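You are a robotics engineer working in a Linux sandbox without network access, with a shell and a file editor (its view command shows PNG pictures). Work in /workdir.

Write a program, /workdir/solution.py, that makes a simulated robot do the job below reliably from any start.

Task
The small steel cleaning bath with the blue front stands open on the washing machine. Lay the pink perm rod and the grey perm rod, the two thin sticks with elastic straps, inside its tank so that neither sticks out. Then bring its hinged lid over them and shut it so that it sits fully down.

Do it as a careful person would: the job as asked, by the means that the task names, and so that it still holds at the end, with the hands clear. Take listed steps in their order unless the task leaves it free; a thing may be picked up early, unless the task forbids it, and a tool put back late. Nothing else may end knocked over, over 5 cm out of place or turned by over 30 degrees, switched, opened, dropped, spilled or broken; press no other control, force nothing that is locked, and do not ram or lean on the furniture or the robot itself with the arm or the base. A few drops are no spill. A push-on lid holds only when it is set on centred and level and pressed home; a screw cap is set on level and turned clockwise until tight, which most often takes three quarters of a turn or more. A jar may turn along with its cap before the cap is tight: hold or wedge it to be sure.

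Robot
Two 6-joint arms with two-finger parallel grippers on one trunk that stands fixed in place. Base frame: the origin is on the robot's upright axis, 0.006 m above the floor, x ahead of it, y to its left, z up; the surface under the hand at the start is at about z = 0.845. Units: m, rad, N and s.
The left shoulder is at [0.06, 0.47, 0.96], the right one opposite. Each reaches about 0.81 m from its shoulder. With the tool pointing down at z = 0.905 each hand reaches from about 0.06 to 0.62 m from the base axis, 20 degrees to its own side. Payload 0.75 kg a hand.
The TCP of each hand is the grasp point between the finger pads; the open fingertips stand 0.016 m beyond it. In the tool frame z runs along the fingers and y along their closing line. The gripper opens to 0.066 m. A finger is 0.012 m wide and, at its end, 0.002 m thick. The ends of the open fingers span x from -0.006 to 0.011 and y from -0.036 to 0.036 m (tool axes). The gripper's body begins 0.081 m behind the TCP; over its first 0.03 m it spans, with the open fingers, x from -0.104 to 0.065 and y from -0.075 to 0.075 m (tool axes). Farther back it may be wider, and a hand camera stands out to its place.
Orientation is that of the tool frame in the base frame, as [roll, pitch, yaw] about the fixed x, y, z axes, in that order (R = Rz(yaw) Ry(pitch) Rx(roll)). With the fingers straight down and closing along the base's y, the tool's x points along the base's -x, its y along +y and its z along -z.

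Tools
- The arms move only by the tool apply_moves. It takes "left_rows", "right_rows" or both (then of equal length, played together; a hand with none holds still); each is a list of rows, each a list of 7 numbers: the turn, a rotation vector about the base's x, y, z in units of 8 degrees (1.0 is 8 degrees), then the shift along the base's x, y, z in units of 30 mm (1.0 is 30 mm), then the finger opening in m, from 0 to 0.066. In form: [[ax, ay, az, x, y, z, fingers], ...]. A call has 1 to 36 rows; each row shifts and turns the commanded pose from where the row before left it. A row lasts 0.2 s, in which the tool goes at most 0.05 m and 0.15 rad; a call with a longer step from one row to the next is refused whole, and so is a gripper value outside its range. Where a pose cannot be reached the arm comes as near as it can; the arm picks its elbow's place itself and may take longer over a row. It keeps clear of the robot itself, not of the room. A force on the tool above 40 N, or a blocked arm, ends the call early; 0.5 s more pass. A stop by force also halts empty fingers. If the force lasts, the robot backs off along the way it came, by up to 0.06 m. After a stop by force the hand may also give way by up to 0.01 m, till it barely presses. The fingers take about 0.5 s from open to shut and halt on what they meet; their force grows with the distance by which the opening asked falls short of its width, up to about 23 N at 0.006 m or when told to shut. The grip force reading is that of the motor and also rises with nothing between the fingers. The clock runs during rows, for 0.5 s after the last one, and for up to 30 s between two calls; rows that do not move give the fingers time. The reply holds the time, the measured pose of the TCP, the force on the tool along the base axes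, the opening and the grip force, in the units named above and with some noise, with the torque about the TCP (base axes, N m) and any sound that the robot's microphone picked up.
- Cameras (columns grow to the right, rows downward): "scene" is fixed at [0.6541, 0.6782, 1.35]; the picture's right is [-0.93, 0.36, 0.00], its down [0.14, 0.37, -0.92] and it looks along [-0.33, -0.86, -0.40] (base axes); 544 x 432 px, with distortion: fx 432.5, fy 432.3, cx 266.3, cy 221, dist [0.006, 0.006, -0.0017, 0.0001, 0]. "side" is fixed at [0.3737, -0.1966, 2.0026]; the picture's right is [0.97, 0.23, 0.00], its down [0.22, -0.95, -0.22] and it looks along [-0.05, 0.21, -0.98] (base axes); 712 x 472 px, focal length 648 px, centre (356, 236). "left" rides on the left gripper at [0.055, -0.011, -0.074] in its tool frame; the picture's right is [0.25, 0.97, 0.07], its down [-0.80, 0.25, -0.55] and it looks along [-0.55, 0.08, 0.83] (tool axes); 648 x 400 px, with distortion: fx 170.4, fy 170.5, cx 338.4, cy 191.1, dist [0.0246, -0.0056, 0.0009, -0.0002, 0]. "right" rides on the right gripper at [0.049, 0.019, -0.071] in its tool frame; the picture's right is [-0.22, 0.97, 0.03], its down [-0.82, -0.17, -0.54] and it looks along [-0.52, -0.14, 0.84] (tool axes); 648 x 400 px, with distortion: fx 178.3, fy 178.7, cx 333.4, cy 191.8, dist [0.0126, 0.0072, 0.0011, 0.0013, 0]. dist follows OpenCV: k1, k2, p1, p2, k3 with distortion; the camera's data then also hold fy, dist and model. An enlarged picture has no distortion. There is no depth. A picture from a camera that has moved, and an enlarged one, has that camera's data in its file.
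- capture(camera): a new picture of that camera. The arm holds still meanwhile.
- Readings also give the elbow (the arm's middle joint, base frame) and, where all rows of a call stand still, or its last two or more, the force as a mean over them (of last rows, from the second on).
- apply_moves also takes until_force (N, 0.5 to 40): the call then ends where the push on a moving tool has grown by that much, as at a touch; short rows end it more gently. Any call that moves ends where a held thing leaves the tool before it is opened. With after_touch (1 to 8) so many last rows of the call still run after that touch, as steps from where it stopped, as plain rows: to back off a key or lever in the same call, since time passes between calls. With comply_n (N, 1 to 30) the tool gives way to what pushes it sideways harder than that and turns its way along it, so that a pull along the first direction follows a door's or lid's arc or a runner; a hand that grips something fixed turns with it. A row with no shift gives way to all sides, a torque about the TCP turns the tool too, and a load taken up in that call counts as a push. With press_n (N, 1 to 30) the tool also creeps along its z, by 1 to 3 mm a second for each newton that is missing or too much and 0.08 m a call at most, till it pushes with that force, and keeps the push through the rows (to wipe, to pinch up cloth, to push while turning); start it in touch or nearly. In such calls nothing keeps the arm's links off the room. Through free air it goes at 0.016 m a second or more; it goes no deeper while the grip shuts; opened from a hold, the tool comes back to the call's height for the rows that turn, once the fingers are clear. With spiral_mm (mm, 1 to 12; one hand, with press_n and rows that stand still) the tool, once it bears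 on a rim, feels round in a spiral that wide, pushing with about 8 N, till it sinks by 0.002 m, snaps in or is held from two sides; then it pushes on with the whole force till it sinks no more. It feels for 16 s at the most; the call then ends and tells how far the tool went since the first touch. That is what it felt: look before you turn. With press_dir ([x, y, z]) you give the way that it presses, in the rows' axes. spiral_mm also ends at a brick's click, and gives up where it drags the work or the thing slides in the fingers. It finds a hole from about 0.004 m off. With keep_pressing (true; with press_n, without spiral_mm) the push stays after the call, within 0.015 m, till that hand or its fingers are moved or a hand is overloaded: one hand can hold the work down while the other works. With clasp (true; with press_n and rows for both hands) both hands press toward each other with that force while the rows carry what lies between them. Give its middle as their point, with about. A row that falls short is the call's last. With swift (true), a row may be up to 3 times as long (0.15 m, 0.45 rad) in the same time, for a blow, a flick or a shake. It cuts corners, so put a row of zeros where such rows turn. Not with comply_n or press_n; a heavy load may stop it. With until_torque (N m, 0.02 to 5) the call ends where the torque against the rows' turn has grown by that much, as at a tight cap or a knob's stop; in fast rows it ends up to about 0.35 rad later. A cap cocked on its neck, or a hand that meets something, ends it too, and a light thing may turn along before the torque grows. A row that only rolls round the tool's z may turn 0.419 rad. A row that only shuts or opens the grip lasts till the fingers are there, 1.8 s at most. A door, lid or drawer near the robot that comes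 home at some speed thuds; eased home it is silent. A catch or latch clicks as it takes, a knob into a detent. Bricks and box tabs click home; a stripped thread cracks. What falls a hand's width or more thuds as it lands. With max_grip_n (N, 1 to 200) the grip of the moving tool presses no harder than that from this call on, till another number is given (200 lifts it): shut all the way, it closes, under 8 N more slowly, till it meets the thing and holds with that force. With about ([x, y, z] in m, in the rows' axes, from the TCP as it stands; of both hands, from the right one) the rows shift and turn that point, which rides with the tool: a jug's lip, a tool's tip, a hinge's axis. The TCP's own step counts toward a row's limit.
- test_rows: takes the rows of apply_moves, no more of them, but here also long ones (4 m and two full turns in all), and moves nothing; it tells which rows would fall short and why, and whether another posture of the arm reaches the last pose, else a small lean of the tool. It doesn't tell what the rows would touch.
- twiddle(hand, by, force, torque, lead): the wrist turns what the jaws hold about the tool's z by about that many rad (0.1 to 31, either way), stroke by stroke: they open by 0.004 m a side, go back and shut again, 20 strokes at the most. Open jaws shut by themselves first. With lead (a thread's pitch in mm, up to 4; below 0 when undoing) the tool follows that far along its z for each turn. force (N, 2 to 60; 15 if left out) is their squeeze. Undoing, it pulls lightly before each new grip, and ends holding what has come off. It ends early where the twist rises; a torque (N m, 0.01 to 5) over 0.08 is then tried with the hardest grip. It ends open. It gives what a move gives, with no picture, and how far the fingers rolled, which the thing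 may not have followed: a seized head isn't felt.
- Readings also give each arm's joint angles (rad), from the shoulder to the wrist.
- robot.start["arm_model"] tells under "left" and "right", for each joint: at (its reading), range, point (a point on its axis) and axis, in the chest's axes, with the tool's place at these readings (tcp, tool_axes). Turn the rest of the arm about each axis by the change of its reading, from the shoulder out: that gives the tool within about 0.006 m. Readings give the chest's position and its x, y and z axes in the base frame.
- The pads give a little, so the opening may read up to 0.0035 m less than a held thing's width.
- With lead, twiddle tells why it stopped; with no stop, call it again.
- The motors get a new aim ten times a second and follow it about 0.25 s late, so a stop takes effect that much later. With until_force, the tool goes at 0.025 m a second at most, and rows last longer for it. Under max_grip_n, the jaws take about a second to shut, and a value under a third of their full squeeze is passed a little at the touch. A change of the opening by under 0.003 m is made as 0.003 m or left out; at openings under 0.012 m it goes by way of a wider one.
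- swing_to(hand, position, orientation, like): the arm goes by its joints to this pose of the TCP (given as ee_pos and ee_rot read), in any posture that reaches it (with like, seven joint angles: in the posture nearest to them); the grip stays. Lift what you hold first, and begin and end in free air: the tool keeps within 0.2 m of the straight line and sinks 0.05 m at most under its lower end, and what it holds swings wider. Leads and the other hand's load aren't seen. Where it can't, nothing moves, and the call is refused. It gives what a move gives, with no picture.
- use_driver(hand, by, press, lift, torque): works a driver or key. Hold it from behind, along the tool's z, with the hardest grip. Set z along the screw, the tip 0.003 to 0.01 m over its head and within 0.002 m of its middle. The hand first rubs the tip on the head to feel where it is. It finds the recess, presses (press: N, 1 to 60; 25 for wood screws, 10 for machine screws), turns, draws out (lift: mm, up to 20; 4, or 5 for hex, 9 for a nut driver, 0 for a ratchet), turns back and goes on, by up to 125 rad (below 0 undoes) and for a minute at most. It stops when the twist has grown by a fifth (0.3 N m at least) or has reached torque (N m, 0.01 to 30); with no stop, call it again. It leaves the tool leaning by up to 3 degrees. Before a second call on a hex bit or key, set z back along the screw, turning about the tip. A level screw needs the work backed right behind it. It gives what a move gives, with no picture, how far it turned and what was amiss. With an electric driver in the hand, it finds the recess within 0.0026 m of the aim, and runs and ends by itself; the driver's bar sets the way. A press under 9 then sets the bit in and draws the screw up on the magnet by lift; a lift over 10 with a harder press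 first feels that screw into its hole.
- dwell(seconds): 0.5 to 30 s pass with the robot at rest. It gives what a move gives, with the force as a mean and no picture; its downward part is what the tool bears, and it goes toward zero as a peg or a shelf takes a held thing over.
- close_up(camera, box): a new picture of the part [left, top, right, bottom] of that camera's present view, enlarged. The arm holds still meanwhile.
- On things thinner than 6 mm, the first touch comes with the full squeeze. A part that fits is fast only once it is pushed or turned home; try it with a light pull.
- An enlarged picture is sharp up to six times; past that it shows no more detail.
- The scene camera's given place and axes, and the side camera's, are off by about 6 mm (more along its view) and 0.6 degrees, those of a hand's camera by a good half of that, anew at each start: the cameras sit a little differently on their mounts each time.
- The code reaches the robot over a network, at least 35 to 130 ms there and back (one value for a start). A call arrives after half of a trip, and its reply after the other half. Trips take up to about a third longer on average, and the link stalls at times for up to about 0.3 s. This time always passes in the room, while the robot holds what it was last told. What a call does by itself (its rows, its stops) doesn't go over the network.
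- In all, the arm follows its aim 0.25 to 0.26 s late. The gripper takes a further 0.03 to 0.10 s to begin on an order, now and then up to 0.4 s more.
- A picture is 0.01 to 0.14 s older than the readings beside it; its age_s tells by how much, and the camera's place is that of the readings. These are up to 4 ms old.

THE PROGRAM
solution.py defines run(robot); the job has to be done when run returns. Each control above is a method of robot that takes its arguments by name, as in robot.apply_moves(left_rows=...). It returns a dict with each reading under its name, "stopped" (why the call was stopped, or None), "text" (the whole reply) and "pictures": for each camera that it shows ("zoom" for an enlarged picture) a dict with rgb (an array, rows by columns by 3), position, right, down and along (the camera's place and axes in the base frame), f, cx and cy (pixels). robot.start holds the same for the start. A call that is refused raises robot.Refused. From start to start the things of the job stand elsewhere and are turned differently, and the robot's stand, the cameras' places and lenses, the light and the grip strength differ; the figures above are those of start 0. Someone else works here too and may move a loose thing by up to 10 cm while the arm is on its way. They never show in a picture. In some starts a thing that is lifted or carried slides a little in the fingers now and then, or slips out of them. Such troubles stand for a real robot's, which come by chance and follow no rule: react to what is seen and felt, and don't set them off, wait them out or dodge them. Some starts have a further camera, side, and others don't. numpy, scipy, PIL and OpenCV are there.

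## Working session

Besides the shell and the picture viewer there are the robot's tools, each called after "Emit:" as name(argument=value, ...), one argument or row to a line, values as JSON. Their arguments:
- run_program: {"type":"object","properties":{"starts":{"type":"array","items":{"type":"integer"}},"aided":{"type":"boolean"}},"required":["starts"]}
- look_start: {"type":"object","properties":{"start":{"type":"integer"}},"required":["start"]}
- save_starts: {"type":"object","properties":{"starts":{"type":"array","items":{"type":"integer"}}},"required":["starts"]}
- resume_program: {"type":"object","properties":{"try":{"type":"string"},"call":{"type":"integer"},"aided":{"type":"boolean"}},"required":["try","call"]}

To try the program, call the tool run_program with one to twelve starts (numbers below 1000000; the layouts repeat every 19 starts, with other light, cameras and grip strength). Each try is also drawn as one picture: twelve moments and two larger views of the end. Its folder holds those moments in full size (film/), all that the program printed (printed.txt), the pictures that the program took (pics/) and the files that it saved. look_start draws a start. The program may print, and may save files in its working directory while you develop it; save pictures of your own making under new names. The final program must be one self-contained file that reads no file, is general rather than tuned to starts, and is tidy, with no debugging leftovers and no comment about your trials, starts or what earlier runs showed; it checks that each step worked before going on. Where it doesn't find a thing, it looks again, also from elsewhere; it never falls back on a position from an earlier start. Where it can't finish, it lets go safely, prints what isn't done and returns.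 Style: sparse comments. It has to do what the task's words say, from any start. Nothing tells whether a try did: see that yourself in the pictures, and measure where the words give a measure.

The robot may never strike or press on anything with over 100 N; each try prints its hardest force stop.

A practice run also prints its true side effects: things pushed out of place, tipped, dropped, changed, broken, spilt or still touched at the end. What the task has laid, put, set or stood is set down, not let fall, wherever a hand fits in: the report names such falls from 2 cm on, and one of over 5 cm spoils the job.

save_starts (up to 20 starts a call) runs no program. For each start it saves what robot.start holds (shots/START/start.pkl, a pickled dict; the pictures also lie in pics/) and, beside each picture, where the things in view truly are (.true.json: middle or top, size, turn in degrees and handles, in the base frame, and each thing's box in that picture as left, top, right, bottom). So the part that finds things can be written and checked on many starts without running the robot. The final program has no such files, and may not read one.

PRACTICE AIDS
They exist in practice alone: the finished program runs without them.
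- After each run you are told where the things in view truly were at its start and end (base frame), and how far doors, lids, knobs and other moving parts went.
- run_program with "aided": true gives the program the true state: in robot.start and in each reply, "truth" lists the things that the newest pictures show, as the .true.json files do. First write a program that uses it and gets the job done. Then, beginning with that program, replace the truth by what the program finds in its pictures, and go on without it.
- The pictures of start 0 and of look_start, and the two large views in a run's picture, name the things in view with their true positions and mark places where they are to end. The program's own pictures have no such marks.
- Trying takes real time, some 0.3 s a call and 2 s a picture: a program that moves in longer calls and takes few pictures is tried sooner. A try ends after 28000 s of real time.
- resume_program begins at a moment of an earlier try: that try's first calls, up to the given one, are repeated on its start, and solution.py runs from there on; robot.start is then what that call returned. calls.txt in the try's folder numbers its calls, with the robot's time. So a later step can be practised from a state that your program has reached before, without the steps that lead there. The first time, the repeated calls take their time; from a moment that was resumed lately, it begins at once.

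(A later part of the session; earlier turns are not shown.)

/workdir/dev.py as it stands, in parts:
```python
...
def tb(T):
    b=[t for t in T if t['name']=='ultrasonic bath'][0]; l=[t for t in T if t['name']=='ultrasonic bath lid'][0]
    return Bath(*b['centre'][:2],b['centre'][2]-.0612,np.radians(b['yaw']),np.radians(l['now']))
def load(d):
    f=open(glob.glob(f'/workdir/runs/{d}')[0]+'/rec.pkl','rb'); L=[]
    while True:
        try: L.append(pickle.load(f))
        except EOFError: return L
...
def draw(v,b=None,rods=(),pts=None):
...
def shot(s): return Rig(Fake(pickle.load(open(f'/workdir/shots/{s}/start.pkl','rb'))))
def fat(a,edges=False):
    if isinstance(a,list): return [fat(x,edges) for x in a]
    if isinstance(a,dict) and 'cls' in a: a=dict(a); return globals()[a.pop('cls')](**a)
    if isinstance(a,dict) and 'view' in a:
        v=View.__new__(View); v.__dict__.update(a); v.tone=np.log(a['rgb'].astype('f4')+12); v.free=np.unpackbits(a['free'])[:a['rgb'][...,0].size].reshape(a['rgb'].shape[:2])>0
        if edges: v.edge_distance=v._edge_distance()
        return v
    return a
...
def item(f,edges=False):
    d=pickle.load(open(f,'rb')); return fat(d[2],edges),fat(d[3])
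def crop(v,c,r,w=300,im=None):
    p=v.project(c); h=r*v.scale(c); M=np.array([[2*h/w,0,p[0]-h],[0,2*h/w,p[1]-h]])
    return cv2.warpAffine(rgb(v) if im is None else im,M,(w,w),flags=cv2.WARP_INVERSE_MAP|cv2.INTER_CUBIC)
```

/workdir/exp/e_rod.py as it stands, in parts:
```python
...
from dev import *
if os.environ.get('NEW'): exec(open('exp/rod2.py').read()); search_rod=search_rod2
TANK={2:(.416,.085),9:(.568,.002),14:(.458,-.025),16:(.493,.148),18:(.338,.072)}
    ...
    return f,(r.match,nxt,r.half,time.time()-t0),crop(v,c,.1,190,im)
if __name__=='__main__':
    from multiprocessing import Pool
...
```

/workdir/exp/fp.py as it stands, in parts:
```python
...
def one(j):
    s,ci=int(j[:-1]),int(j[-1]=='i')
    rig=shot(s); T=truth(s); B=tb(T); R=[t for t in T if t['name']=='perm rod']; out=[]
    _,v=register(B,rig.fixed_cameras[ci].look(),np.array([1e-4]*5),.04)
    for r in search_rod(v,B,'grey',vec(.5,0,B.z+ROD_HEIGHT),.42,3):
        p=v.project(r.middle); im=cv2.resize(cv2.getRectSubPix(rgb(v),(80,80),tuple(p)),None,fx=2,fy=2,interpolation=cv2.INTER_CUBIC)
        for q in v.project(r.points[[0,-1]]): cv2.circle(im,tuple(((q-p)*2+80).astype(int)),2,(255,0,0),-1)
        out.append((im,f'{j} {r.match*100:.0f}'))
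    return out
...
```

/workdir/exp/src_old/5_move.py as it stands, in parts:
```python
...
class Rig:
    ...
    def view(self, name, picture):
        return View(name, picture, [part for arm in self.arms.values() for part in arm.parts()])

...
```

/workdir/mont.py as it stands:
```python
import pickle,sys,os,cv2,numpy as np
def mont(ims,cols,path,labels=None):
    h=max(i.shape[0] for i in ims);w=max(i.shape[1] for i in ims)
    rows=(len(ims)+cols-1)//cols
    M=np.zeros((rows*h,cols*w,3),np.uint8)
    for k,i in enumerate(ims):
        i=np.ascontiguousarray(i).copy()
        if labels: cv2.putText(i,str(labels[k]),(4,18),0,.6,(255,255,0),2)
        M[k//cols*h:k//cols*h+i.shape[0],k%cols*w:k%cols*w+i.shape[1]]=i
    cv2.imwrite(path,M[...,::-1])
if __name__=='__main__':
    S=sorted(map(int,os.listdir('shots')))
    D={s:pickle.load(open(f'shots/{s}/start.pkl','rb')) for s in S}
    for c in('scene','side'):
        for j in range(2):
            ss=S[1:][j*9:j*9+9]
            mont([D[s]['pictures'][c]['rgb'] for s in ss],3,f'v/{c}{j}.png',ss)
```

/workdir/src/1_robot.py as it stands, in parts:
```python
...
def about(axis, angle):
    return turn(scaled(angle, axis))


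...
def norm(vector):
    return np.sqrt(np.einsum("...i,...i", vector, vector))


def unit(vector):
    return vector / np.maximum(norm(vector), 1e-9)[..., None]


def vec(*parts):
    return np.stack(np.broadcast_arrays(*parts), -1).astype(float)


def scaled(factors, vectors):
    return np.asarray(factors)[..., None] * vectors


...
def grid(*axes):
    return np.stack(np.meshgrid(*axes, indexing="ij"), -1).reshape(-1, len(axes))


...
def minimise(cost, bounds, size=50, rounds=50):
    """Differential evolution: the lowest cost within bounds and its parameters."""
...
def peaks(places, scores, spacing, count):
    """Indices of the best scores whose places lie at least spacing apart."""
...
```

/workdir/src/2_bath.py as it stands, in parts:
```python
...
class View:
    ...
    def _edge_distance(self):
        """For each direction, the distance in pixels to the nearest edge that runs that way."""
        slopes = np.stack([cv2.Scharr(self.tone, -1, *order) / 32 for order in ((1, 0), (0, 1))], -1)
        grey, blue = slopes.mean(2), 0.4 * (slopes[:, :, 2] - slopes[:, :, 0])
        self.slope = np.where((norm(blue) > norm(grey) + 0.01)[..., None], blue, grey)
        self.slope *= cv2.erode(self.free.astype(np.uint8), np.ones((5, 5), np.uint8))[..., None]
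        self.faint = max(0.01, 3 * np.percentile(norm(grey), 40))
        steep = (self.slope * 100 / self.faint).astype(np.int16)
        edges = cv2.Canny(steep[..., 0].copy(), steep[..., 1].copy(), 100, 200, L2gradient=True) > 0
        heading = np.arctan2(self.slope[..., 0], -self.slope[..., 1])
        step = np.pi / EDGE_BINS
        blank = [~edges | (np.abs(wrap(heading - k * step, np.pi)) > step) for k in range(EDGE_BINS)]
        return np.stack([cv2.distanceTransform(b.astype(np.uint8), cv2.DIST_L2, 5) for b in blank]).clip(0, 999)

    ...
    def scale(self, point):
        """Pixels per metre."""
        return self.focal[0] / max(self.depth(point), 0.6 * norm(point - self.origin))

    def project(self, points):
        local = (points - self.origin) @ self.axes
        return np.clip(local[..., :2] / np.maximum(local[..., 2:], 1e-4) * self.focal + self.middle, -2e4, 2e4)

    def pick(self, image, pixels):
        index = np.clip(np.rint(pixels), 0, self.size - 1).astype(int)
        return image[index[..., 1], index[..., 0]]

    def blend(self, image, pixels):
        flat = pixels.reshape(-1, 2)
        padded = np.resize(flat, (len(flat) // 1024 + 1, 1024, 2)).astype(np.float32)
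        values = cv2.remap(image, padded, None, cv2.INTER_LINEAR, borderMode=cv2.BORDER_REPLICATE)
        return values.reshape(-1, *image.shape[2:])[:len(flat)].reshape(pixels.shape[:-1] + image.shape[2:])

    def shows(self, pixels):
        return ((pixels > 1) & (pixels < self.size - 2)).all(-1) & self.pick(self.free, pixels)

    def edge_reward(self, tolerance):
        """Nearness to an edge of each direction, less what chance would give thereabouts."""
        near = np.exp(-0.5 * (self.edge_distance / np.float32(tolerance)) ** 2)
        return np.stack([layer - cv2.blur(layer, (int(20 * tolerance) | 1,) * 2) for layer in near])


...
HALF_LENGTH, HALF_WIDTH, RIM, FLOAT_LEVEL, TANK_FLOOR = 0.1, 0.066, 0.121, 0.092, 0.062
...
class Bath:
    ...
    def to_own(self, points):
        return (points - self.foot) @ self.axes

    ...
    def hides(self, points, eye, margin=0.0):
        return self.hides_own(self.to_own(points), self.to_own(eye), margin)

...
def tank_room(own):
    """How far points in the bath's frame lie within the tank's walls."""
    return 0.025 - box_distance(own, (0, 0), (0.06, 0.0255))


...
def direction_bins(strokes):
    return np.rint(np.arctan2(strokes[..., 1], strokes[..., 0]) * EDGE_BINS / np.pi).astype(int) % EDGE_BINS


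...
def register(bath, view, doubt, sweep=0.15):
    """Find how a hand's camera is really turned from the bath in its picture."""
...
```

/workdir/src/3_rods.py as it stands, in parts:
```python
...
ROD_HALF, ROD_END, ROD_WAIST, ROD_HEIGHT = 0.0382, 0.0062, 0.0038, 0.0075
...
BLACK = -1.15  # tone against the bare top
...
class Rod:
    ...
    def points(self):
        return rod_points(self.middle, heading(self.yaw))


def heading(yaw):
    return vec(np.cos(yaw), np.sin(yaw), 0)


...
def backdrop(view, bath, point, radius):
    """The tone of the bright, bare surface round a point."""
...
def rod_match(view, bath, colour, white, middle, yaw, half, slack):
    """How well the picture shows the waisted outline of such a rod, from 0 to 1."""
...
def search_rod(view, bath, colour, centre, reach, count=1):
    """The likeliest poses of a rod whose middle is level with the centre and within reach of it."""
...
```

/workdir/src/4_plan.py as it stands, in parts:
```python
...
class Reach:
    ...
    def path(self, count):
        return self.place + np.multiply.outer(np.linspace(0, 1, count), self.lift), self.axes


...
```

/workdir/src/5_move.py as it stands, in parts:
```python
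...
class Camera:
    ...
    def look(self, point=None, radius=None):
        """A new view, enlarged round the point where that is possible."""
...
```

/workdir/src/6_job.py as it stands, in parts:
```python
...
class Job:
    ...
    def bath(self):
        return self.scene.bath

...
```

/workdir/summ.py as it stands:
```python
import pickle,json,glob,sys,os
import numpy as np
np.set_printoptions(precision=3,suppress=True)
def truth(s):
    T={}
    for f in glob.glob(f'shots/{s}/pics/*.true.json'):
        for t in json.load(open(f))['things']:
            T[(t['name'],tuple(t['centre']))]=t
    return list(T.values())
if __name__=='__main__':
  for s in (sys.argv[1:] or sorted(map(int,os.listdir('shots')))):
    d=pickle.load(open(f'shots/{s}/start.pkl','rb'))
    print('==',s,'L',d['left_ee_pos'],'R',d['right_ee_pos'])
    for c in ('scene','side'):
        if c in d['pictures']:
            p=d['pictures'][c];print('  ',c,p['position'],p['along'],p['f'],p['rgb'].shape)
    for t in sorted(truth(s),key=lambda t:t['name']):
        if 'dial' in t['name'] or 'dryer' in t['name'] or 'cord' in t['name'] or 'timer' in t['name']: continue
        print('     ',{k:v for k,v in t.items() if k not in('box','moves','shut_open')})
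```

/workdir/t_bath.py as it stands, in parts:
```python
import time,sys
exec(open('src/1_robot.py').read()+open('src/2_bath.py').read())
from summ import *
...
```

View /workdir/v/a.png

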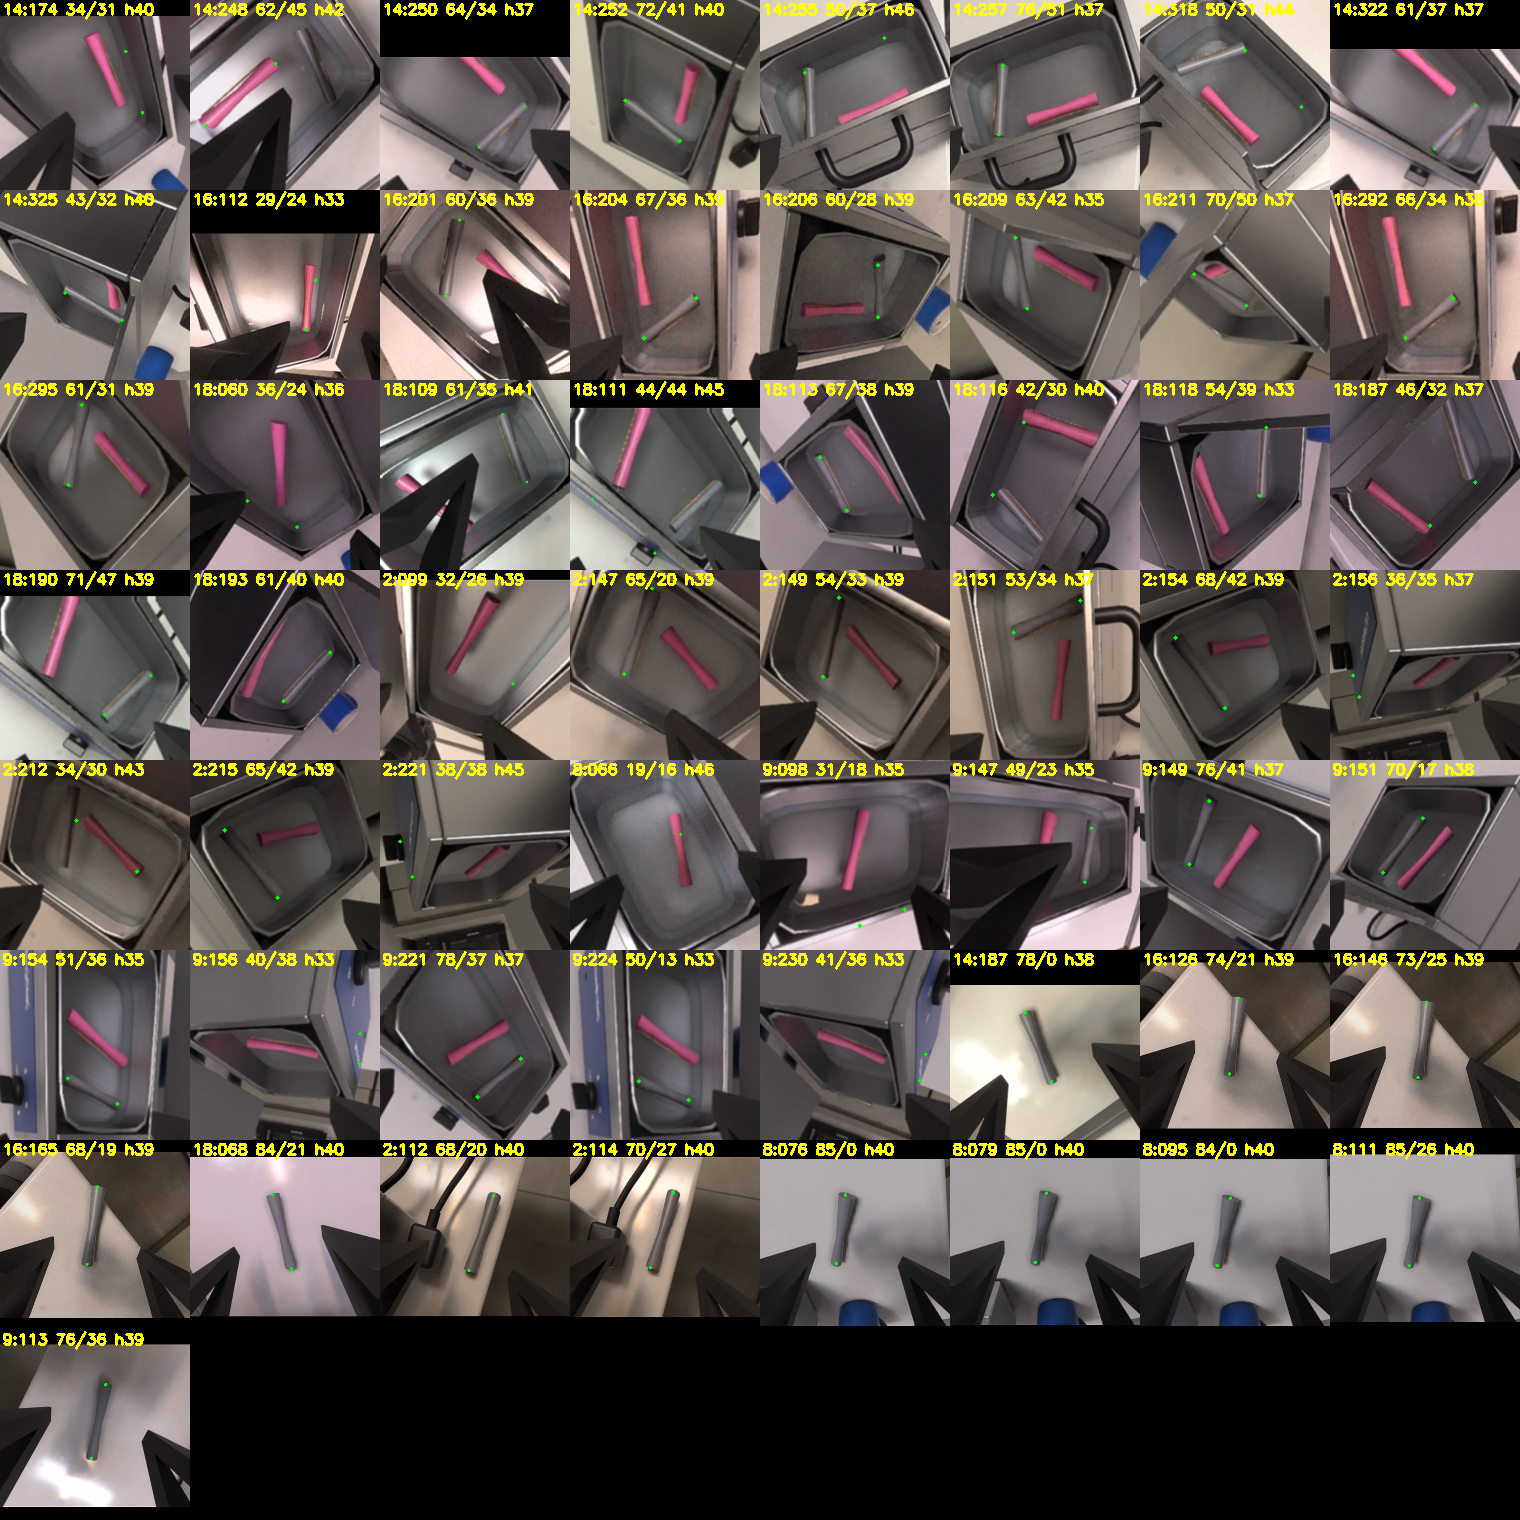

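```bash
cd /workdir && cat > exp/rod2.py <<'E'
STATIONS = np.linspace(-0.93, 0.93, 12)
PROFILE = ROD_WAIST + (ROD_END - ROD_WAIST) * np.abs(STATIONS) ** 1.3

def colour_match(view, bath, colour, point, radius):
    """For each pixel, how well it has the colour of that rod, from 0 to 1."""
    tones = view.tone - backdrop(view, bath, point, radius)
    red, green, blue = np.moveaxis(tones, -1, 0)
    if colour == "pink":
        return np.clip(np.minimum(red - green - 0.1, blue - green + 0.1) / 0.15, 0, 1)
    brightest = cv2.dilate(green, np.ones((int(0.02 * view.scale(point)) | 1,) * 2, np.uint8))
    return np.clip(np.minimum.reduce([0.25 - (red - green), 0.42 - np.ptp(tones, axis=-1), np.maximum(green - brightest, green if DARK else -9) - BLACK + 0.2]) / 0.12, 0, 1)
DARK=False

def outline_match(view, bath, hue, middle, yaw, size):
    """How well the picture shows the waisted outline of a rod, with no edges going on past its ends."""
    def shown(points, pixels):
        return view.shows(pixels) & ~bath.hides(points, view.origin, 0.002)

    def edge(points, normals):
        pixels = view.project(points)
        normals = unit(view.project(points + 0.001 * normals) - pixels)
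        slopes = view.blend(view.slope, pixels)
        strength = np.maximum(np.abs((slopes * normals).sum(-1)) - 2 * np.abs((slopes * normals[..., ::-1]) @ [1, -1]), 0)
        return np.where(shown(points, pixels), strength / (strength + view.faint), 0.3).mean(-1)

    middle, direction = middle[..., None, :], heading(yaw)[..., None, :]
    across = unit(np.cross(direction, middle - view.origin))
    axis = middle + scaled(scaled(size * ROD_HALF, STATIONS), direction)
    sides, ends, hues = [], [], []
    for sign in (-1, 1):
        flank = scaled(scaled(size, PROFILE), sign * across)
        sides.append(edge(axis + flank, across))
        pixels = view.project(axis + 0.4 * flank)
        hues.append(np.where(shown(axis, pixels), view.pick(hue, pixels), 0.7).mean(-1))
        end = middle + scaled(scaled(size * ROD_HALF, [sign]), direction)
        ray = unit(end - view.origin)
        outward = sign * np.cross(ray, across)
        cap = scaled(np.abs((ray * direction).sum(-1)) * [0.9, 1, 0.9], outward) + scaled([-0.45, 0, 0.45], across)
        past = scaled([1.5, 1.5, 2.4, 2.4], sign * direction) + scaled([-0.85, 0.85] * 2, across)
        ends.append(edge(end + ROD_END * cap, outward) - 0.7 * edge(end + ROD_END * past, across))
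    return (sum(sides) + np.minimum(*sides) + sum(ends)) / 5 * np.minimum(0.65 * sum(hues), 1)


def search_rod2(view, bath, colour, centre, reach, count=1):
    hue = colour_match(view, bath, colour, centre, np.clip(reach, 0.06, 0.2))
    places = centre + grid(*[np.arange(-reach, reach, 0.002)] * 2, [0])
    pixels = view.project(places)
    places = places[view.shows(pixels) & (view.pick(hue, pixels) > 0.3) & ~bath.hides(places, view.origin)]
    if reach > 0.1:
        around = view.pick(view.tone, view.project(places[:, None] + 0.013 * heading(np.arange(8) * np.pi / 4)))[..., 1]
        darker = np.minimum(around[:, :4], around[:, 4:]).max(1) - view.pick(view.tone, view.project(places))[:, 1]
        places = places[darker > 0.15]
    if not len(places):
        return []
    yaws = np.arange(36) * np.pi / 36
    reward = view.edge_reward(max(1.2, 0.0012 * view.scale(centre)))
    scores = []
    for yaw in yaws:
        flank = scaled(PROFILE, unit(np.cross(heading(yaw), places - view.origin))[:, None])
        axis = places[:, None] + scaled(ROD_HALF * STATIONS, heading(yaw))
        pixels = view.project(axis + [flank, -flank])
        column, row = np.moveaxis(np.clip(np.rint(pixels), 0, view.size - 1).astype(int), -1, 0)
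        sides = reward[direction_bins(pixels[:, :, -1:] - pixels[:, :, :1]), row, column].mean(-1)
        scores.append((sides.sum(0) + sides.min(0)) * view.pick(hue, pixels.mean(0)).mean(-1))
    rods = []
    for k in peaks(places, np.max(scores, 0), 0.012 if reach<.1 else .03, NC):
        rough = yaws[np.argmax(scores, 0)[k]]
        def unpack(along, across, twist, size):
            return places[k] + vec(along, across, 0) @ about(Z, -rough), rough + twist, size
        miss, numbers = minimise(lambda *numbers: -outline_match(view, bath, hue, *unpack(*numbers)), [(-0.014, 0.014), (-0.003, 0.003), (-0.08, 0.08), (0.85, 1.2)], size=30, rounds=30)
        middle, yaw, size = unpack(*numbers)
        rods.append(Rod(colour, middle, yaw, size * ROD_HALF, -miss))
    return sorted(rods, key=lambda rod: -rod.match)[:count]
NC=6
E
cat > t_rod.py <<'E'
from dev import *
if os.environ.get('NEW'): exec(open('exp/rod2.py').read()); search_rod=search_rod2
def one(s):
    rig=shot(s); T=truth(s); B=tb(T); out=f'{s}'; R=[t for t in T if t['name']=='perm rod']; t0=time.time()
    for c in rig.fixed_cameras:
        _,v=register(B,c.look(),np.array([1e-4]*5),.04)
        for col in('pink','grey'):
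            res=search_rod(v,B,col,vec(.5,0,B.z+ROD_HEIGHT),.42,6)
            ok=[min(norm(t['centre']-r.middle) for t in R)<.025 for r in res]
            out+=f' {c.name[1]}{col[0]}'+(f'{ok.index(True)}:{res[ok.index(True)].match*100:.0f}' if any(ok) else '----')
    return out+f' {time.time()-t0:.0f}s'
if __name__=='__main__':
    from multiprocessing import Pool
    for o in Pool(2).imap(one,sys.argv[1:] or sorted(map(int,os.listdir('shots')))[:19]): print(o)
E
export OMP_NUM_THREADS=1 OPENBLAS_NUM_THREADS=1; NEW=1 python t_rod.py > v/n.txt; python t_rod.py > v/o.txt; paste v/n.txt v/o.txt
```

```text
0 cp0:78 cg0:77 ip0:60 ig0:70 4s	0 cp0:91 cg0:88 ip0:86 ig0:74 14s
1 cp0:73 cg0:74 ip0:76 ig0:79 4s	1 cp0:91 cg0:88 ip0:90 ig0:78 12s
2 cp0:64 cg---- ip0:70 ig---- 4s	2 cp0:80 cg0:81 ip0:89 ig0:64 15s
3 cp0:61 cg---- ip0:64 ig0:82 5s	3 cp0:85 cg1:74 ip0:94 ig1:84 18s
4 cp0:73 cg---- ip0:72 ig0:86 5s	4 cp0:95 cg0:77 ip0:95 ig0:69 11s
5 cp0:78 cg0:88 ip0:67 ig---- 4s	5 cp0:94 cg0:98 ip0:94 ig0:82 15s
6 cp0:70 cg0:61 ip0:66 ig0:91 5s	6 cp0:85 cg0:63 ip0:75 ig0:83 16s
7 cp0:78 cg0:70 ip0:81 ig---- 5s	7 cp0:90 cg0:95 ip0:81 ig0:81 14s
8 cp0:58 cg---- ip0:51 ig0:87 4s	8 cp0:81 cg2:54 ip0:85 ig0:65 13s
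9 cp0:58 cg---- ip0:77 ig0:90 5s	9 cp0:90 cg0:95 ip0:91 ig0:86 14s
10 cp0:69 cg---- ip0:70 ig0:67 5s	10 cp0:93 cg0:84 ip0:91 ig0:79 11s
11 cp0:81 cg---- ip0:65 ig0:77 5s	11 cp0:94 cg0:87 ip0:93 ig0:72 15s
12 cp0:75 cg0:89 ip0:69 ig0:78 4s	12 cp0:89 cg0:96 ip0:88 ig0:89 14s
13 cp0:62 cg0:85 ip0:63 ig0:93 4s	13 cp0:77 cg0:87 ip0:88 ig0:94 12s
14 cp0:70 cg0:79 ip0:83 ig---- 5s	14 cp0:95 cg1:76 ip0:88 ig0:87 15s
15 cp0:62 cg0:69 ip0:82 ig0:84 5s	15 cp0:84 cg0:90 ip0:92 ig0:64 14s
16 cp0:40 cg0:73 ip0:68 ig1:85 4s	16 cp0:87 cg0:87 ip0:86 ig0:54 12s
18 cp0:34 cg0:83 ip0:61 ig0:81 5s	18 cp0:48 cg0:94 ip0:89 ig0:81 15s
19 cp0:67 cg0:83 ip0:73 ig0:86 4s	19 cp0:88 cg0:86 ip0:88 ig0:63 13s
```

```bash
cd /workdir && python - <<'E'
s=open('exp/rod2.py').read()
s=s.replace("""        flank = scaled(PROFILE, unit(np.cross(heading(yaw), places - view.origin))[:, None])
        axis = places[:, None] + scaled(ROD_HALF * STATIONS, heading(yaw))""","""        flank = scaled(np.pad(PROFILE, 2, "mean"), unit(np.cross(heading(yaw), places - view.origin))[:, None])
        axis = places[:, None] + scaled(ROD_HALF * np.r_[-1.6, -1.3, STATIONS, 1.3, 1.6], heading(yaw))""")
s=s.replace("""row, column].mean(-1)
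        scores.append((sides.sum(0) + sides.min(0)) * view.pick(hue, pixels.mean(0)).mean(-1))""","""row, column] @ np.pad(np.ones(12), 2, constant_values=-2)
        scores.append((sides.sum(0) + sides.min(0)) * view.pick(hue, pixels.mean(0))[:, 2:-2].mean(-1))""")
s=s.replace("NC=6","NC=8")
open('exp/rod2.py','w').write(s)
E
export OMP_NUM_THREADS=1 OPENBLAS_NUM_THREADS=1; NEW=1 python t_rod.py $(ls shots | sort -n) | paste - - ;  NEW=1 python exp/e_rod.py '*_tank_*' '*grey_hover*'
```

```text
0 cp0:78 cg0:77 ip0:60 ig0:70 5s	1 cp0:73 cg0:74 ip0:76 ig0:79 5s
2 cp0:64 cg0:87 ip0:70 ig---- 5s	3 cp0:64 cg0:72 ip0:64 ig0:82 6s
4 cp0:74 cg---- ip0:72 ig0:86 5s	5 cp0:84 cg0:88 ip0:67 ig0:81 5s
6 cp0:69 cg0:61 ip0:66 ig0:91 5s	7 cp0:78 cg0:65 ip0:81 ig0:88 6s
8 cp0:59 cg4:52 ip0:51 ig0:87 4s	9 cp0:56 cg0:88 ip0:77 ig0:90 5s
10 cp0:69 cg---- ip0:70 ig0:67 5s	11 cp0:81 cg0:60 ip0:65 ig0:77 5s
12 cp0:75 cg0:89 ip0:69 ig0:78 5s	13 cp0:62 cg0:85 ip0:58 ig0:93 4s
14 cp0:70 cg0:79 ip0:83 ig0:80 5s	15 cp0:62 cg0:69 ip0:82 ig0:84 5s
16 cp0:59 cg0:73 ip0:68 ig1:85 5s	18 cp0:34 cg1:83 ip0:61 ig0:81 5s
19 cp0:67 cg0:83 ip0:73 ig0:86 4s	20 cp0:64 cg0:67 ip0:80 ig0:90 4s
21 cp0:79 cg1:54 ip0:69 ig0:73 5s	22 cp0:60 cg0:70 ip0:56 ig0:88 5s
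23 cp0:79 cg0:59 ip0:68 ig0:89 4s	24 cp0:73 cg0:87 ip0:61 ig0:66 4s
25 cp0:53 cg0:78 ip0:68 ig0:81 4s	26 cp0:90 cg---- ip0:66 ig0:74 5s
27 cp0:49 cg0:78 ip0:58 ig0:76 4s	28 cp0:60 cg0:70 ip0:79 ig0:88 5s
29 cp0:75 cg0:73 ip0:68 ig0:83 5s	30 cp0:63 cg0:77 ip0:64 ig0:74 5s
31 cp0:73 cg0:91 ip0:82 ig0:86 5s	32 cp---- cg0:78 ip0:71 ig0:91 5s
33 cp0:59 cg0:78 ip0:78 ig0:71 5s	34 cp0:55 cg0:67 ip0:71 ig0:84 5s
35 cp---- cg0:67 ip0:78 ig0:86 5s	37 cp0:47 cg0:71 ip0:66 ig0:88 5s
38 cp0:59 cg0:78 ip0:75 ig0:83 5s	500001 cp0:70 cg0:87 ip0:68 ig0:78 5s
500003 cp---- cg0:79 ip0:63 ig0:85 5s	500004 cp0:70 cg0:80 ip0:48 ig0:89 5s
500005 cp0:71 cg0:71 ip0:82 ig0:89 5s	500006 cp0:72 cg0:89 ip0:61 ig0:82 5s
500007 cp0:68 cg0:83 ip0:79 ig0:90 5s	500008 cp0:78 cg1:71 ip0:69 ig0:83 5s
500009 cp0:78 cg0:83 ip0:61 ig0:88 5s	500010 cp0:79 cg0:88 ip0:75 ig0:88 5s
500011 cp0:64 cg0:89 ip0:80 ig0:80 5s	500012 cp0:56 cg3:64 ip0:62 ig0:89 5s
500013 cp0:57 cg---- ip0:72 ig0:76 5s	500014 cp0:68 cg0:78 ip0:61 ig0:71 5s
500015 cp0:73 cg0:87 ip0:64 ig0:74 5s	500016 cp0:67 cg0:87 ip0:79 ig0:88 5s
500017 cp0:71 cg0:66 ip0:56 ig0:81 5s	500018 cp0:49 cg0:81 ip0:68 ig0:82 5s
500019 cp0:60 cg0:64 ip0:54 ig0:84 5s	500020 cp0:43 cg0:79 ip0:62 ig0:78 5s
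57 1.1745087389360394
```

View /workdir/v/a.png

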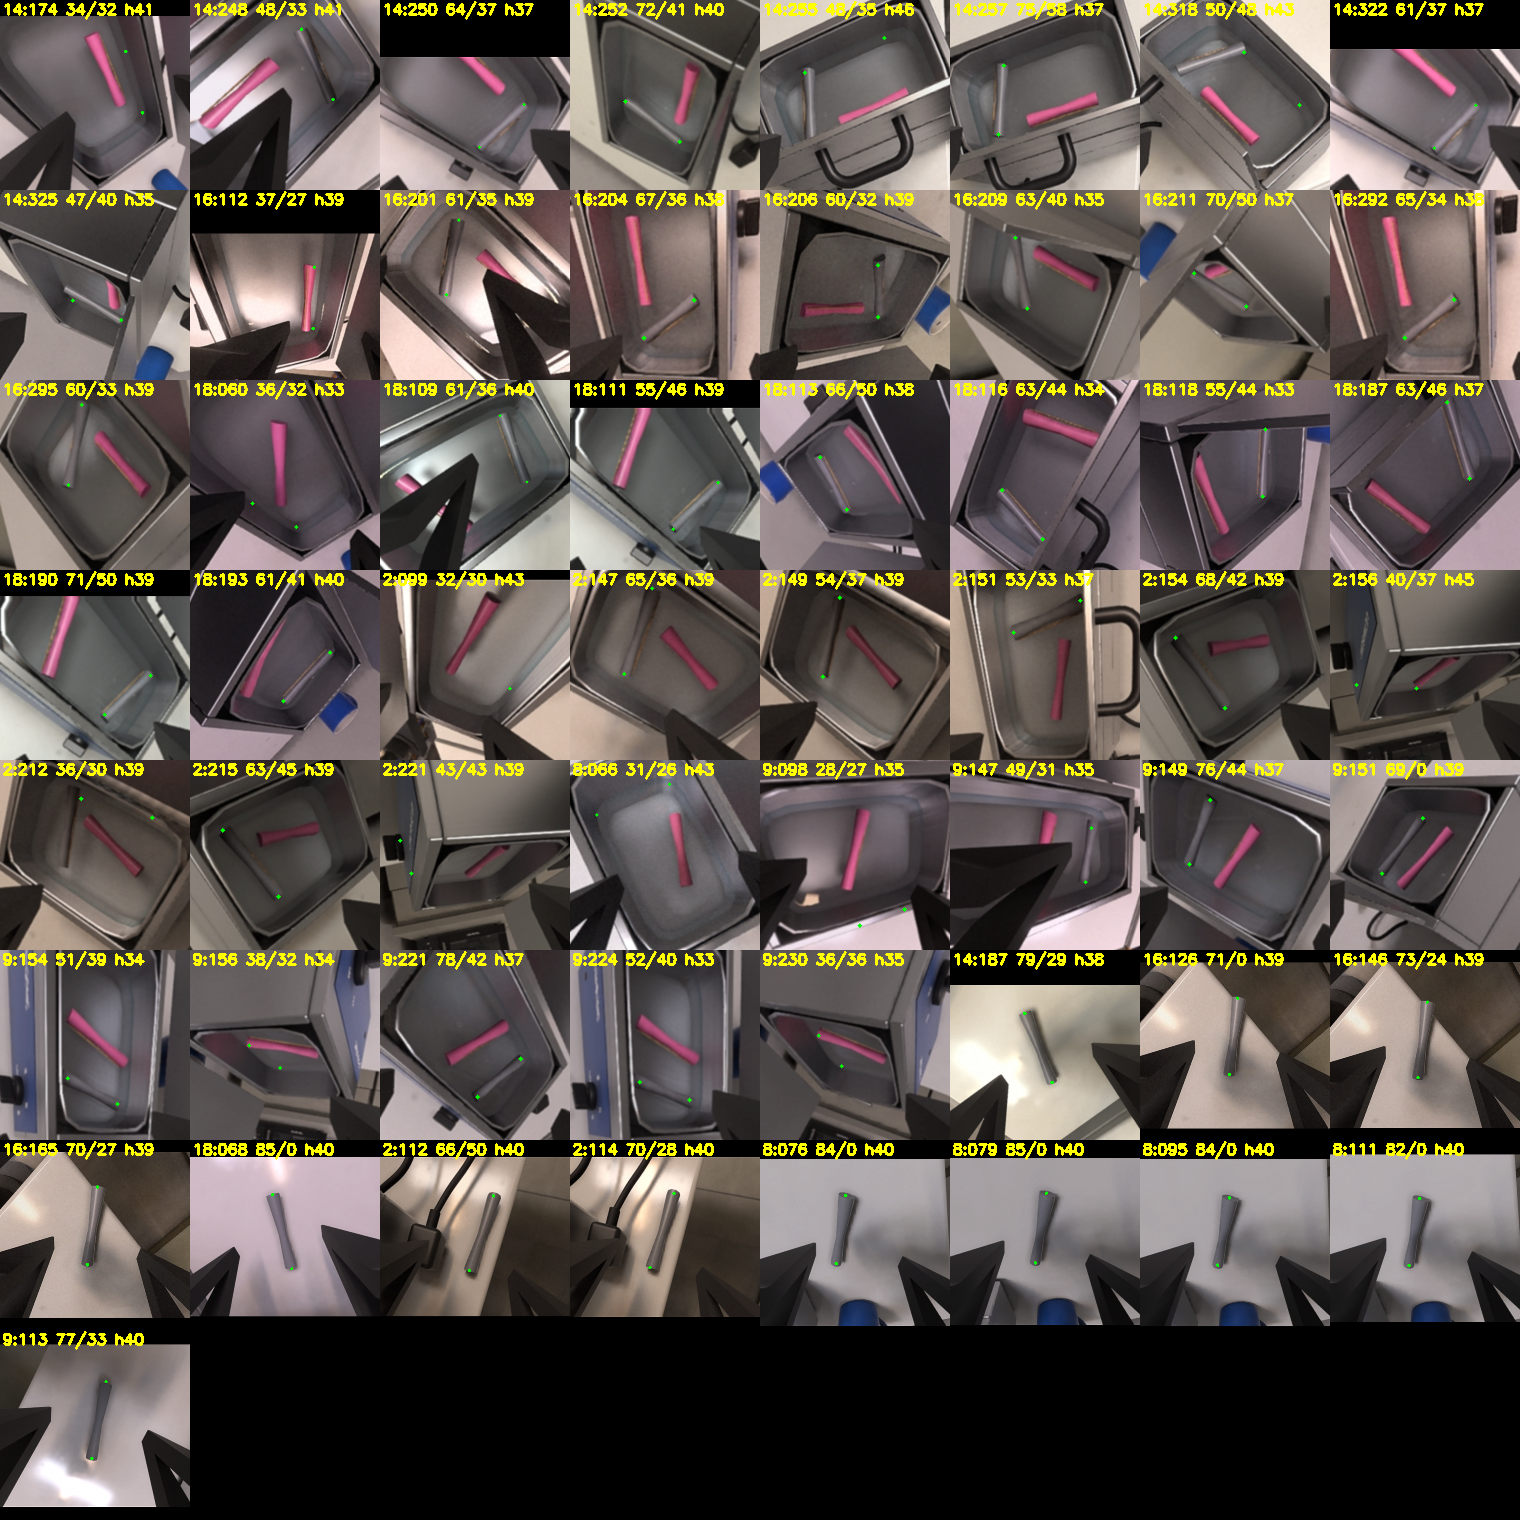

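```bash
cd /workdir && python - <<'E'
s=open('src/2_bath.py').read()
old='''        grey, blue = slopes.mean(2), 0.4 * (slopes[:, :, 2] - slopes[:, :, 0])
        self.slope = np.where((norm(blue) > norm(grey) + 0.01)[..., None], blue, grey)
'''
new='''        red, green, blue = np.moveaxis(slopes, 2, 0)
        self.slope = grey = slopes.mean(2)
        for tint in (0.4 * (blue - red), red - green):
            self.slope = np.where((norm(tint) > norm(self.slope) + 0.01)[..., None], tint, self.slope)
'''
assert old in s
open('src/2_bath.py','w').write(s.replace(old,new))
E
cat > exp/e_neg.py <<'E'
import sys; sys.path.insert(0,'/workdir')
from dev import *
exec(open('exp/rod2.py').read())
PICK={2:123,8:999,9:124,14:200,16:175,18:79}
def one(s):
    T=truth(s); R=[t['centre'] for t in T if t['name']=='perm rod']; out=[]; k=0
    f=open(f'runs/009_start{s}/dump.pkl','rb')
    while True:
        try: d=pickle.load(f)
        except Exception: break
        if d[0]!='search_rod': continue
        n=d[1]; col,c,reach=d[2][2:5]
        if c[2]>.9: continue
        k+=1
        if k>(50 if s!=8 else 12): break
        v,b=fat(d[2][:2],True)
        for j,r in enumerate(search_rod2(v,b,col,c,reach,2)):
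            pos=(col=='pink' and j==0) or n<PICK[s] and min(norm(np.array(t)-r.middle) for t in R)<.035
            if pos and j: continue
            o=float(rod_match(v,b,col,backdrop(v,b,c,np.clip(reach,.06,.2)),r.middle,np.array(r.yaw),r.half,.004))
            out.append((s,n,v.name,col,reach,pos,r,o,crop(v,r.middle,.08,150,draw(v,None,[r]))))
    return out
if __name__=='__main__':
    from multiprocessing import Pool
    O=sum(Pool(2).map(one,PICK,1),[]); I=[]
    for col in('pink','grey'):
        P=sorted([o for o in O if o[3]==col and o[5]],key=lambda o:o[6].match); N=sorted([o for o in O if o[3]==col and not o[5]],key=lambda o:-o[6].match)
        print(col,len(P),len(N)); 
        for o in P[:10]+N[:(30 if col=='grey' else 10)]:
            im=o[8].copy(); cv2.putText(im,f'{"+" if o[5] else "-"}{o[2][:2]}{"W" if o[4]>.1 else ""} {o[6].match*100:.0f} {o[7]*100:.0f} h{o[6].half*1e3:.0f}',(2,14),0,.45,(255,0,0),2); cv2.putText(im,f'{o[0]}:{o[1]} {o[6].middle[0]:.2f},{o[6].middle[1]:.2f}',(2,145),0,.42,(0,255,0),1); I.append(im)
    mont(I,10,'v/a.png')
E
export OMP_NUM_THREADS=1 OPENBLAS_NUM_THREADS=1; time python exp/e_neg.py
```

```text
pink 71 40
grey 45 299
real	2m50.378s
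user	4m53.992s
sys	0m1.537s
```

View /workdir/v/a.png

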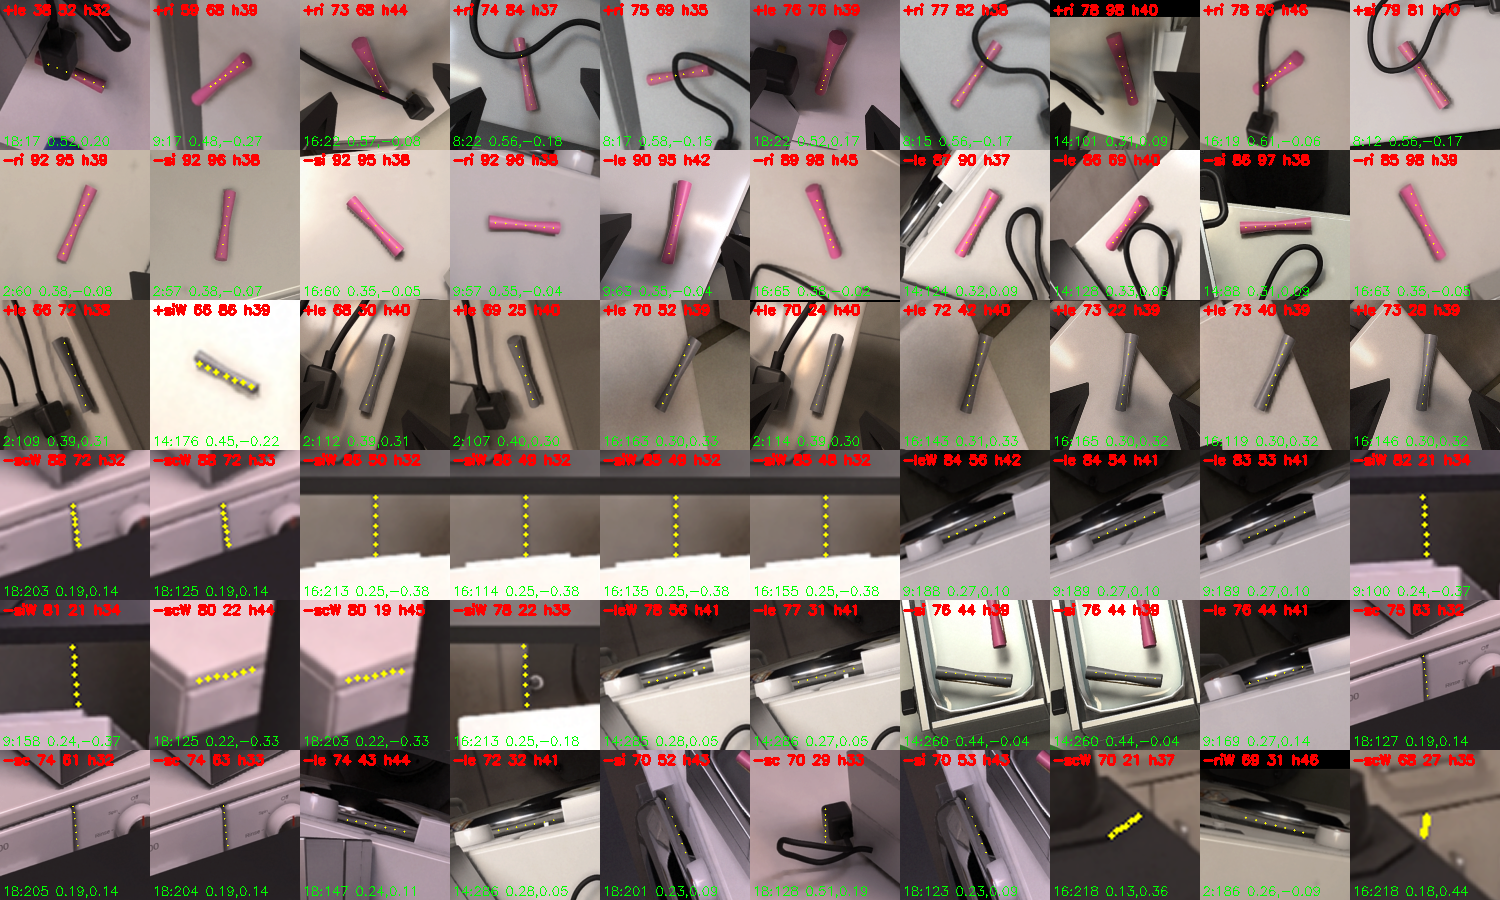

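```bash
cd /workdir && python - <<'E'
s=open('exp/rod2.py').read()
a=s.index("    brightest = cv2.dilate"); b=s.index("def outline_match")
s=s[:a]+'''    margins = [0.25 - (red - green), 0.42 - np.ptp(tones, axis=-1)]
    if point[2] < bath.z + TANK_FLOOR:
        disc = cv2.getStructuringElement(cv2.MORPH_ELLIPSE, (int(0.028 * view.scale(point)) | 1,) * 2)
        beside = cv2.morphologyEx(green, cv2.MORPH_CLOSE, disc)
        margins += [beside - green - 0.06, beside + 0.75, green - beside - BLACK + 0.2]
    return np.clip(np.min(margins, 0) / 0.12, 0, 1)


'''+s[b:]
a=s.index("    if reach > 0.1:"); b=s.index("    if not len(places)")
s=s[:a]+"    places = places[(tank_room(bath.to_own(places)) > -0.015) == (centre[2] > bath.z + TANK_FLOOR)]\n"+s[b:]
s=s.replace("axis + 0.4 * flank","axis + 0.55 * flank").replace("np.minimum(0.65 * sum(hues), 1)","np.minimum(0.6 * sum(hues), 1)")
open('exp/rod2.py','w').write(s)
s=open('exp/e_neg.py').read()
s=s.replace("if pos and j: continue","if (pos or col=='pink') and j: continue").replace("if c[2]>.9: continue","if c[2]>.9 or col=='pink': continue").replace("k>(50 if","k>(40 if").replace("P[:10]","P[:20]")
open('exp/e_neg.py','w').write(s)
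E
export OMP_NUM_THREADS=1 OPENBLAS_NUM_THREADS=1; time python exp/e_neg.py;  NEW=1 python t_rod.py $(ls shots | sort -n) | grep -E -- "--|[pg][1-9]:|:[0-4]"
```

```text
pink 0 0
grey 55 314
2 cp0:62 cg0:87 ip0:88 ig---- 6s
4 cp0:77 cg2:44 ip0:88 ig0:86 5s
6 cp1:50 cg0:60 ip0:90 ig0:91 7s
8 cp0:71 cg2:54 ip0:90 ig0:87 5s
18 cp0:29 cg1:83 ip0:78 ig0:81 6s
19 cp0:83 cg0:83 ip0:89 ig---- 6s
21 cp0:83 cg1:54 ip0:69 ig0:73 6s
23 cp0:79 cg1:59 ip0:76 ig0:89 5s
26 cp0:88 cg3:63 ip0:84 ig0:75 5s
31 cp0:82 cg0:91 ip0:91 ig---- 5s
32 cp0:42 cg0:78 ip0:79 ig0:91 5s
35 cp---- cg0:68 ip0:86 ig0:86 5s
500003 cp1:27 cg0:79 ip0:82 ig0:85 5s
500004 cp0:84 cg0:80 ip0:48 ig0:89 6s
500008 cp0:69 cg1:71 ip0:88 ig0:83 5s
500012 cp0:66 cg3:63 ip0:91 ig0:89 6s
500013 cp0:63 cg---- ip0:84 ig0:76 5s
500018 cp0:43 cg0:81 ip0:81 ig0:82 5s
real	2m20.701s
user	3m59.164s
sys	0m1.421s
```

View /workdir/v/a.png

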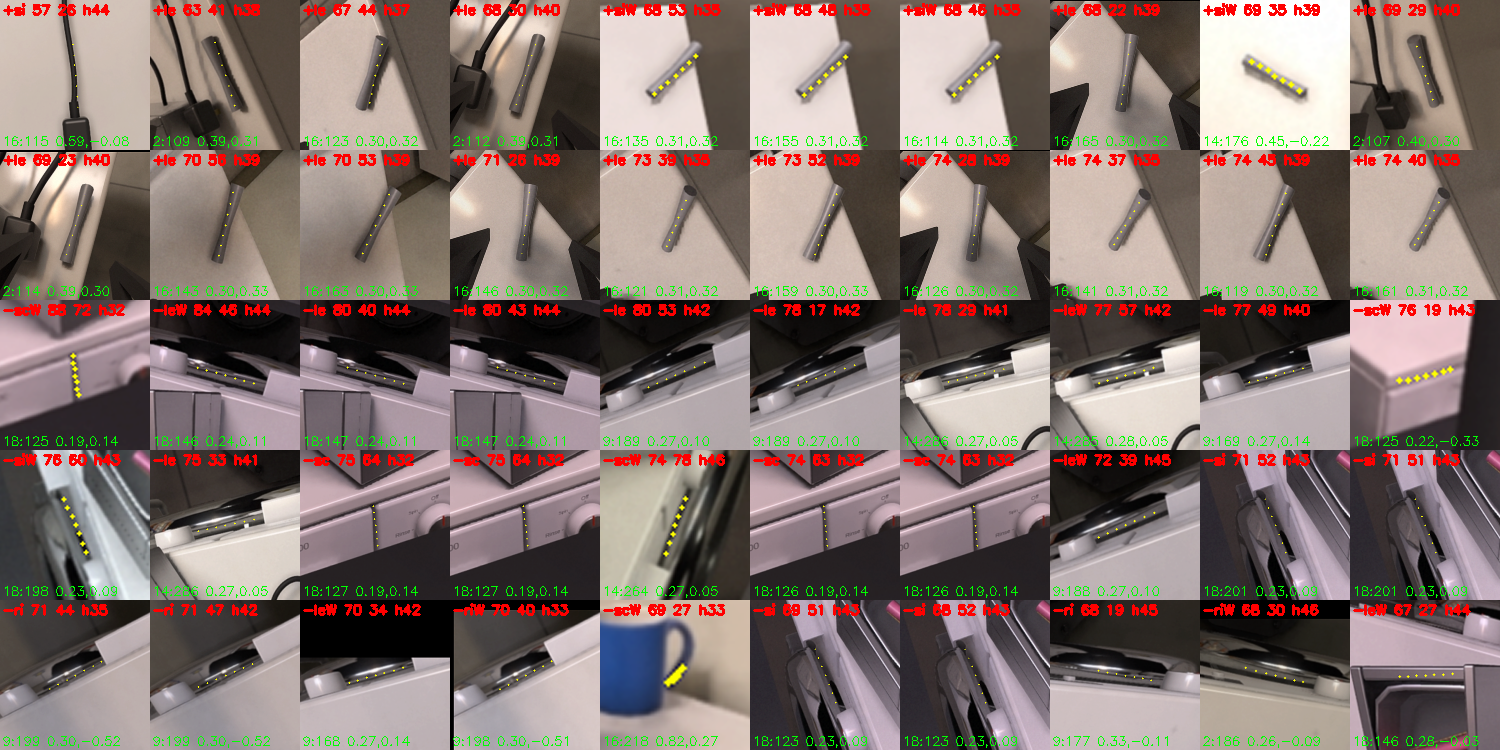

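```bash
cd /workdir && python - <<'E'
s=open('exp/rod2.py').read()
old=s[s.index("        slopes = view.blend(view.slope, pixels)"):s.index("    middle, direction = middle")]
new='''        step = max(1.2, 0.0007 * view.scale(points.reshape(-1, 3)[0])) * normals
        slopes = view.blend(view.slope, np.stack([pixels, pixels - step, pixels + step]))
        strength = np.maximum(np.abs((slopes * normals).sum(-1)) - 2 * np.abs((slopes * normals[..., ::-1]) @ [1, -1]), 1e-6)
        crest = (strength[0] / strength.max(0)) ** 3
        return np.where(shown(points, pixels), crest * strength[0] / (strength[0] + view.faint), 0.3).mean(-1)

'''
s=s.replace(old,new)
s=s.replace("(0.85, 1.2)]","(1 - doubt, 1 + doubt)]").replace("        def unpack(along","        doubt = 0.05 + 0.02 / norm(places[k] - view.origin)\n\n        def unpack(along")
open('exp/rod2.py','w').write(s)
E
cat > exp/prof.py <<'E'
import sys; sys.path.insert(0,'/workdir')
from dev import *
exec(open('exp/rod2.py').read())
W=[]
for f in sorted(glob.glob('set/*pink_hover*')):
    (v,b,col,c,reach,*_),old=item(f,True); r=search_rod2(v,b,col,c,reach)[0]
    ac=unit(np.cross(heading(r.yaw),r.middle-v.origin)); t=np.arange(.002,.009,.00005); w=[]
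    for st in STATIONS:
        e=0
        for sg in(-1,1):
            T=v.blend(v.tone,v.project(r.middle+st*r.half*heading(r.yaw)+scaled(sg*t,ac))); g=np.gradient(cv2.GaussianBlur((np.exp(T[:,0])-np.exp(T[:,1]))[:,None],(0,0),5)[:,0]); e+=t[g.argmin()]/2
        w.append(e*ROD_HALF/r.half)
    W.append(w); print(f[13:22],round(r.match,2),round(r.half*1e3,1),round(old[0].half*1e3,1),end=' | ')
print(); print(np.median(W,0)*1e3); print(PROFILE*1e3)
E
export OMP_NUM_THREADS=1 OPENBLAS_NUM_THREADS=1; python exp/prof.py
```

```text
14_021_pi 0.72 37.0 36.6 | 14_070_pi 0.66 40.1 39.0 | 14_073_pi 0.65 39.9 39.1 | 14_101_pi 0.64 39.7 38.2 | 14_135_pi 0.66 40.0 38.9 | 16_022_pi 0.61 43.6 34.9 | 16_071_pi 0.62 40.3 37.9 | 16_075_pi 0.6 42.3 38.1 | 18_022_pi 0.65 44.7 43.2 | 2_017_pin 0.71 39.4 38.1 | 2_020_pin 0.77 38.9 38.2 | 2_066_pin 0.77 38.0 37.5 | 8_022_pin 0.57 37.5 36.9 | 9_019_pin 0.64 44.3 38.3 | 9_022_pin 0.55 45.7 43.2 | 9_024_pin 0.61 44.9 43.2 | 9_061_pin 0.55 44.4 41.7 | 9_063_pin 0.7 42.7 41.8 | 
[6.226 5.96  5.495 5.104 4.664 4.194 4.204 4.64  5.05  5.487 5.906 6.289]
[5.984 5.482 5.014 4.584 4.203 3.897 3.897 4.203 4.584 5.014 5.482 5.984]
```

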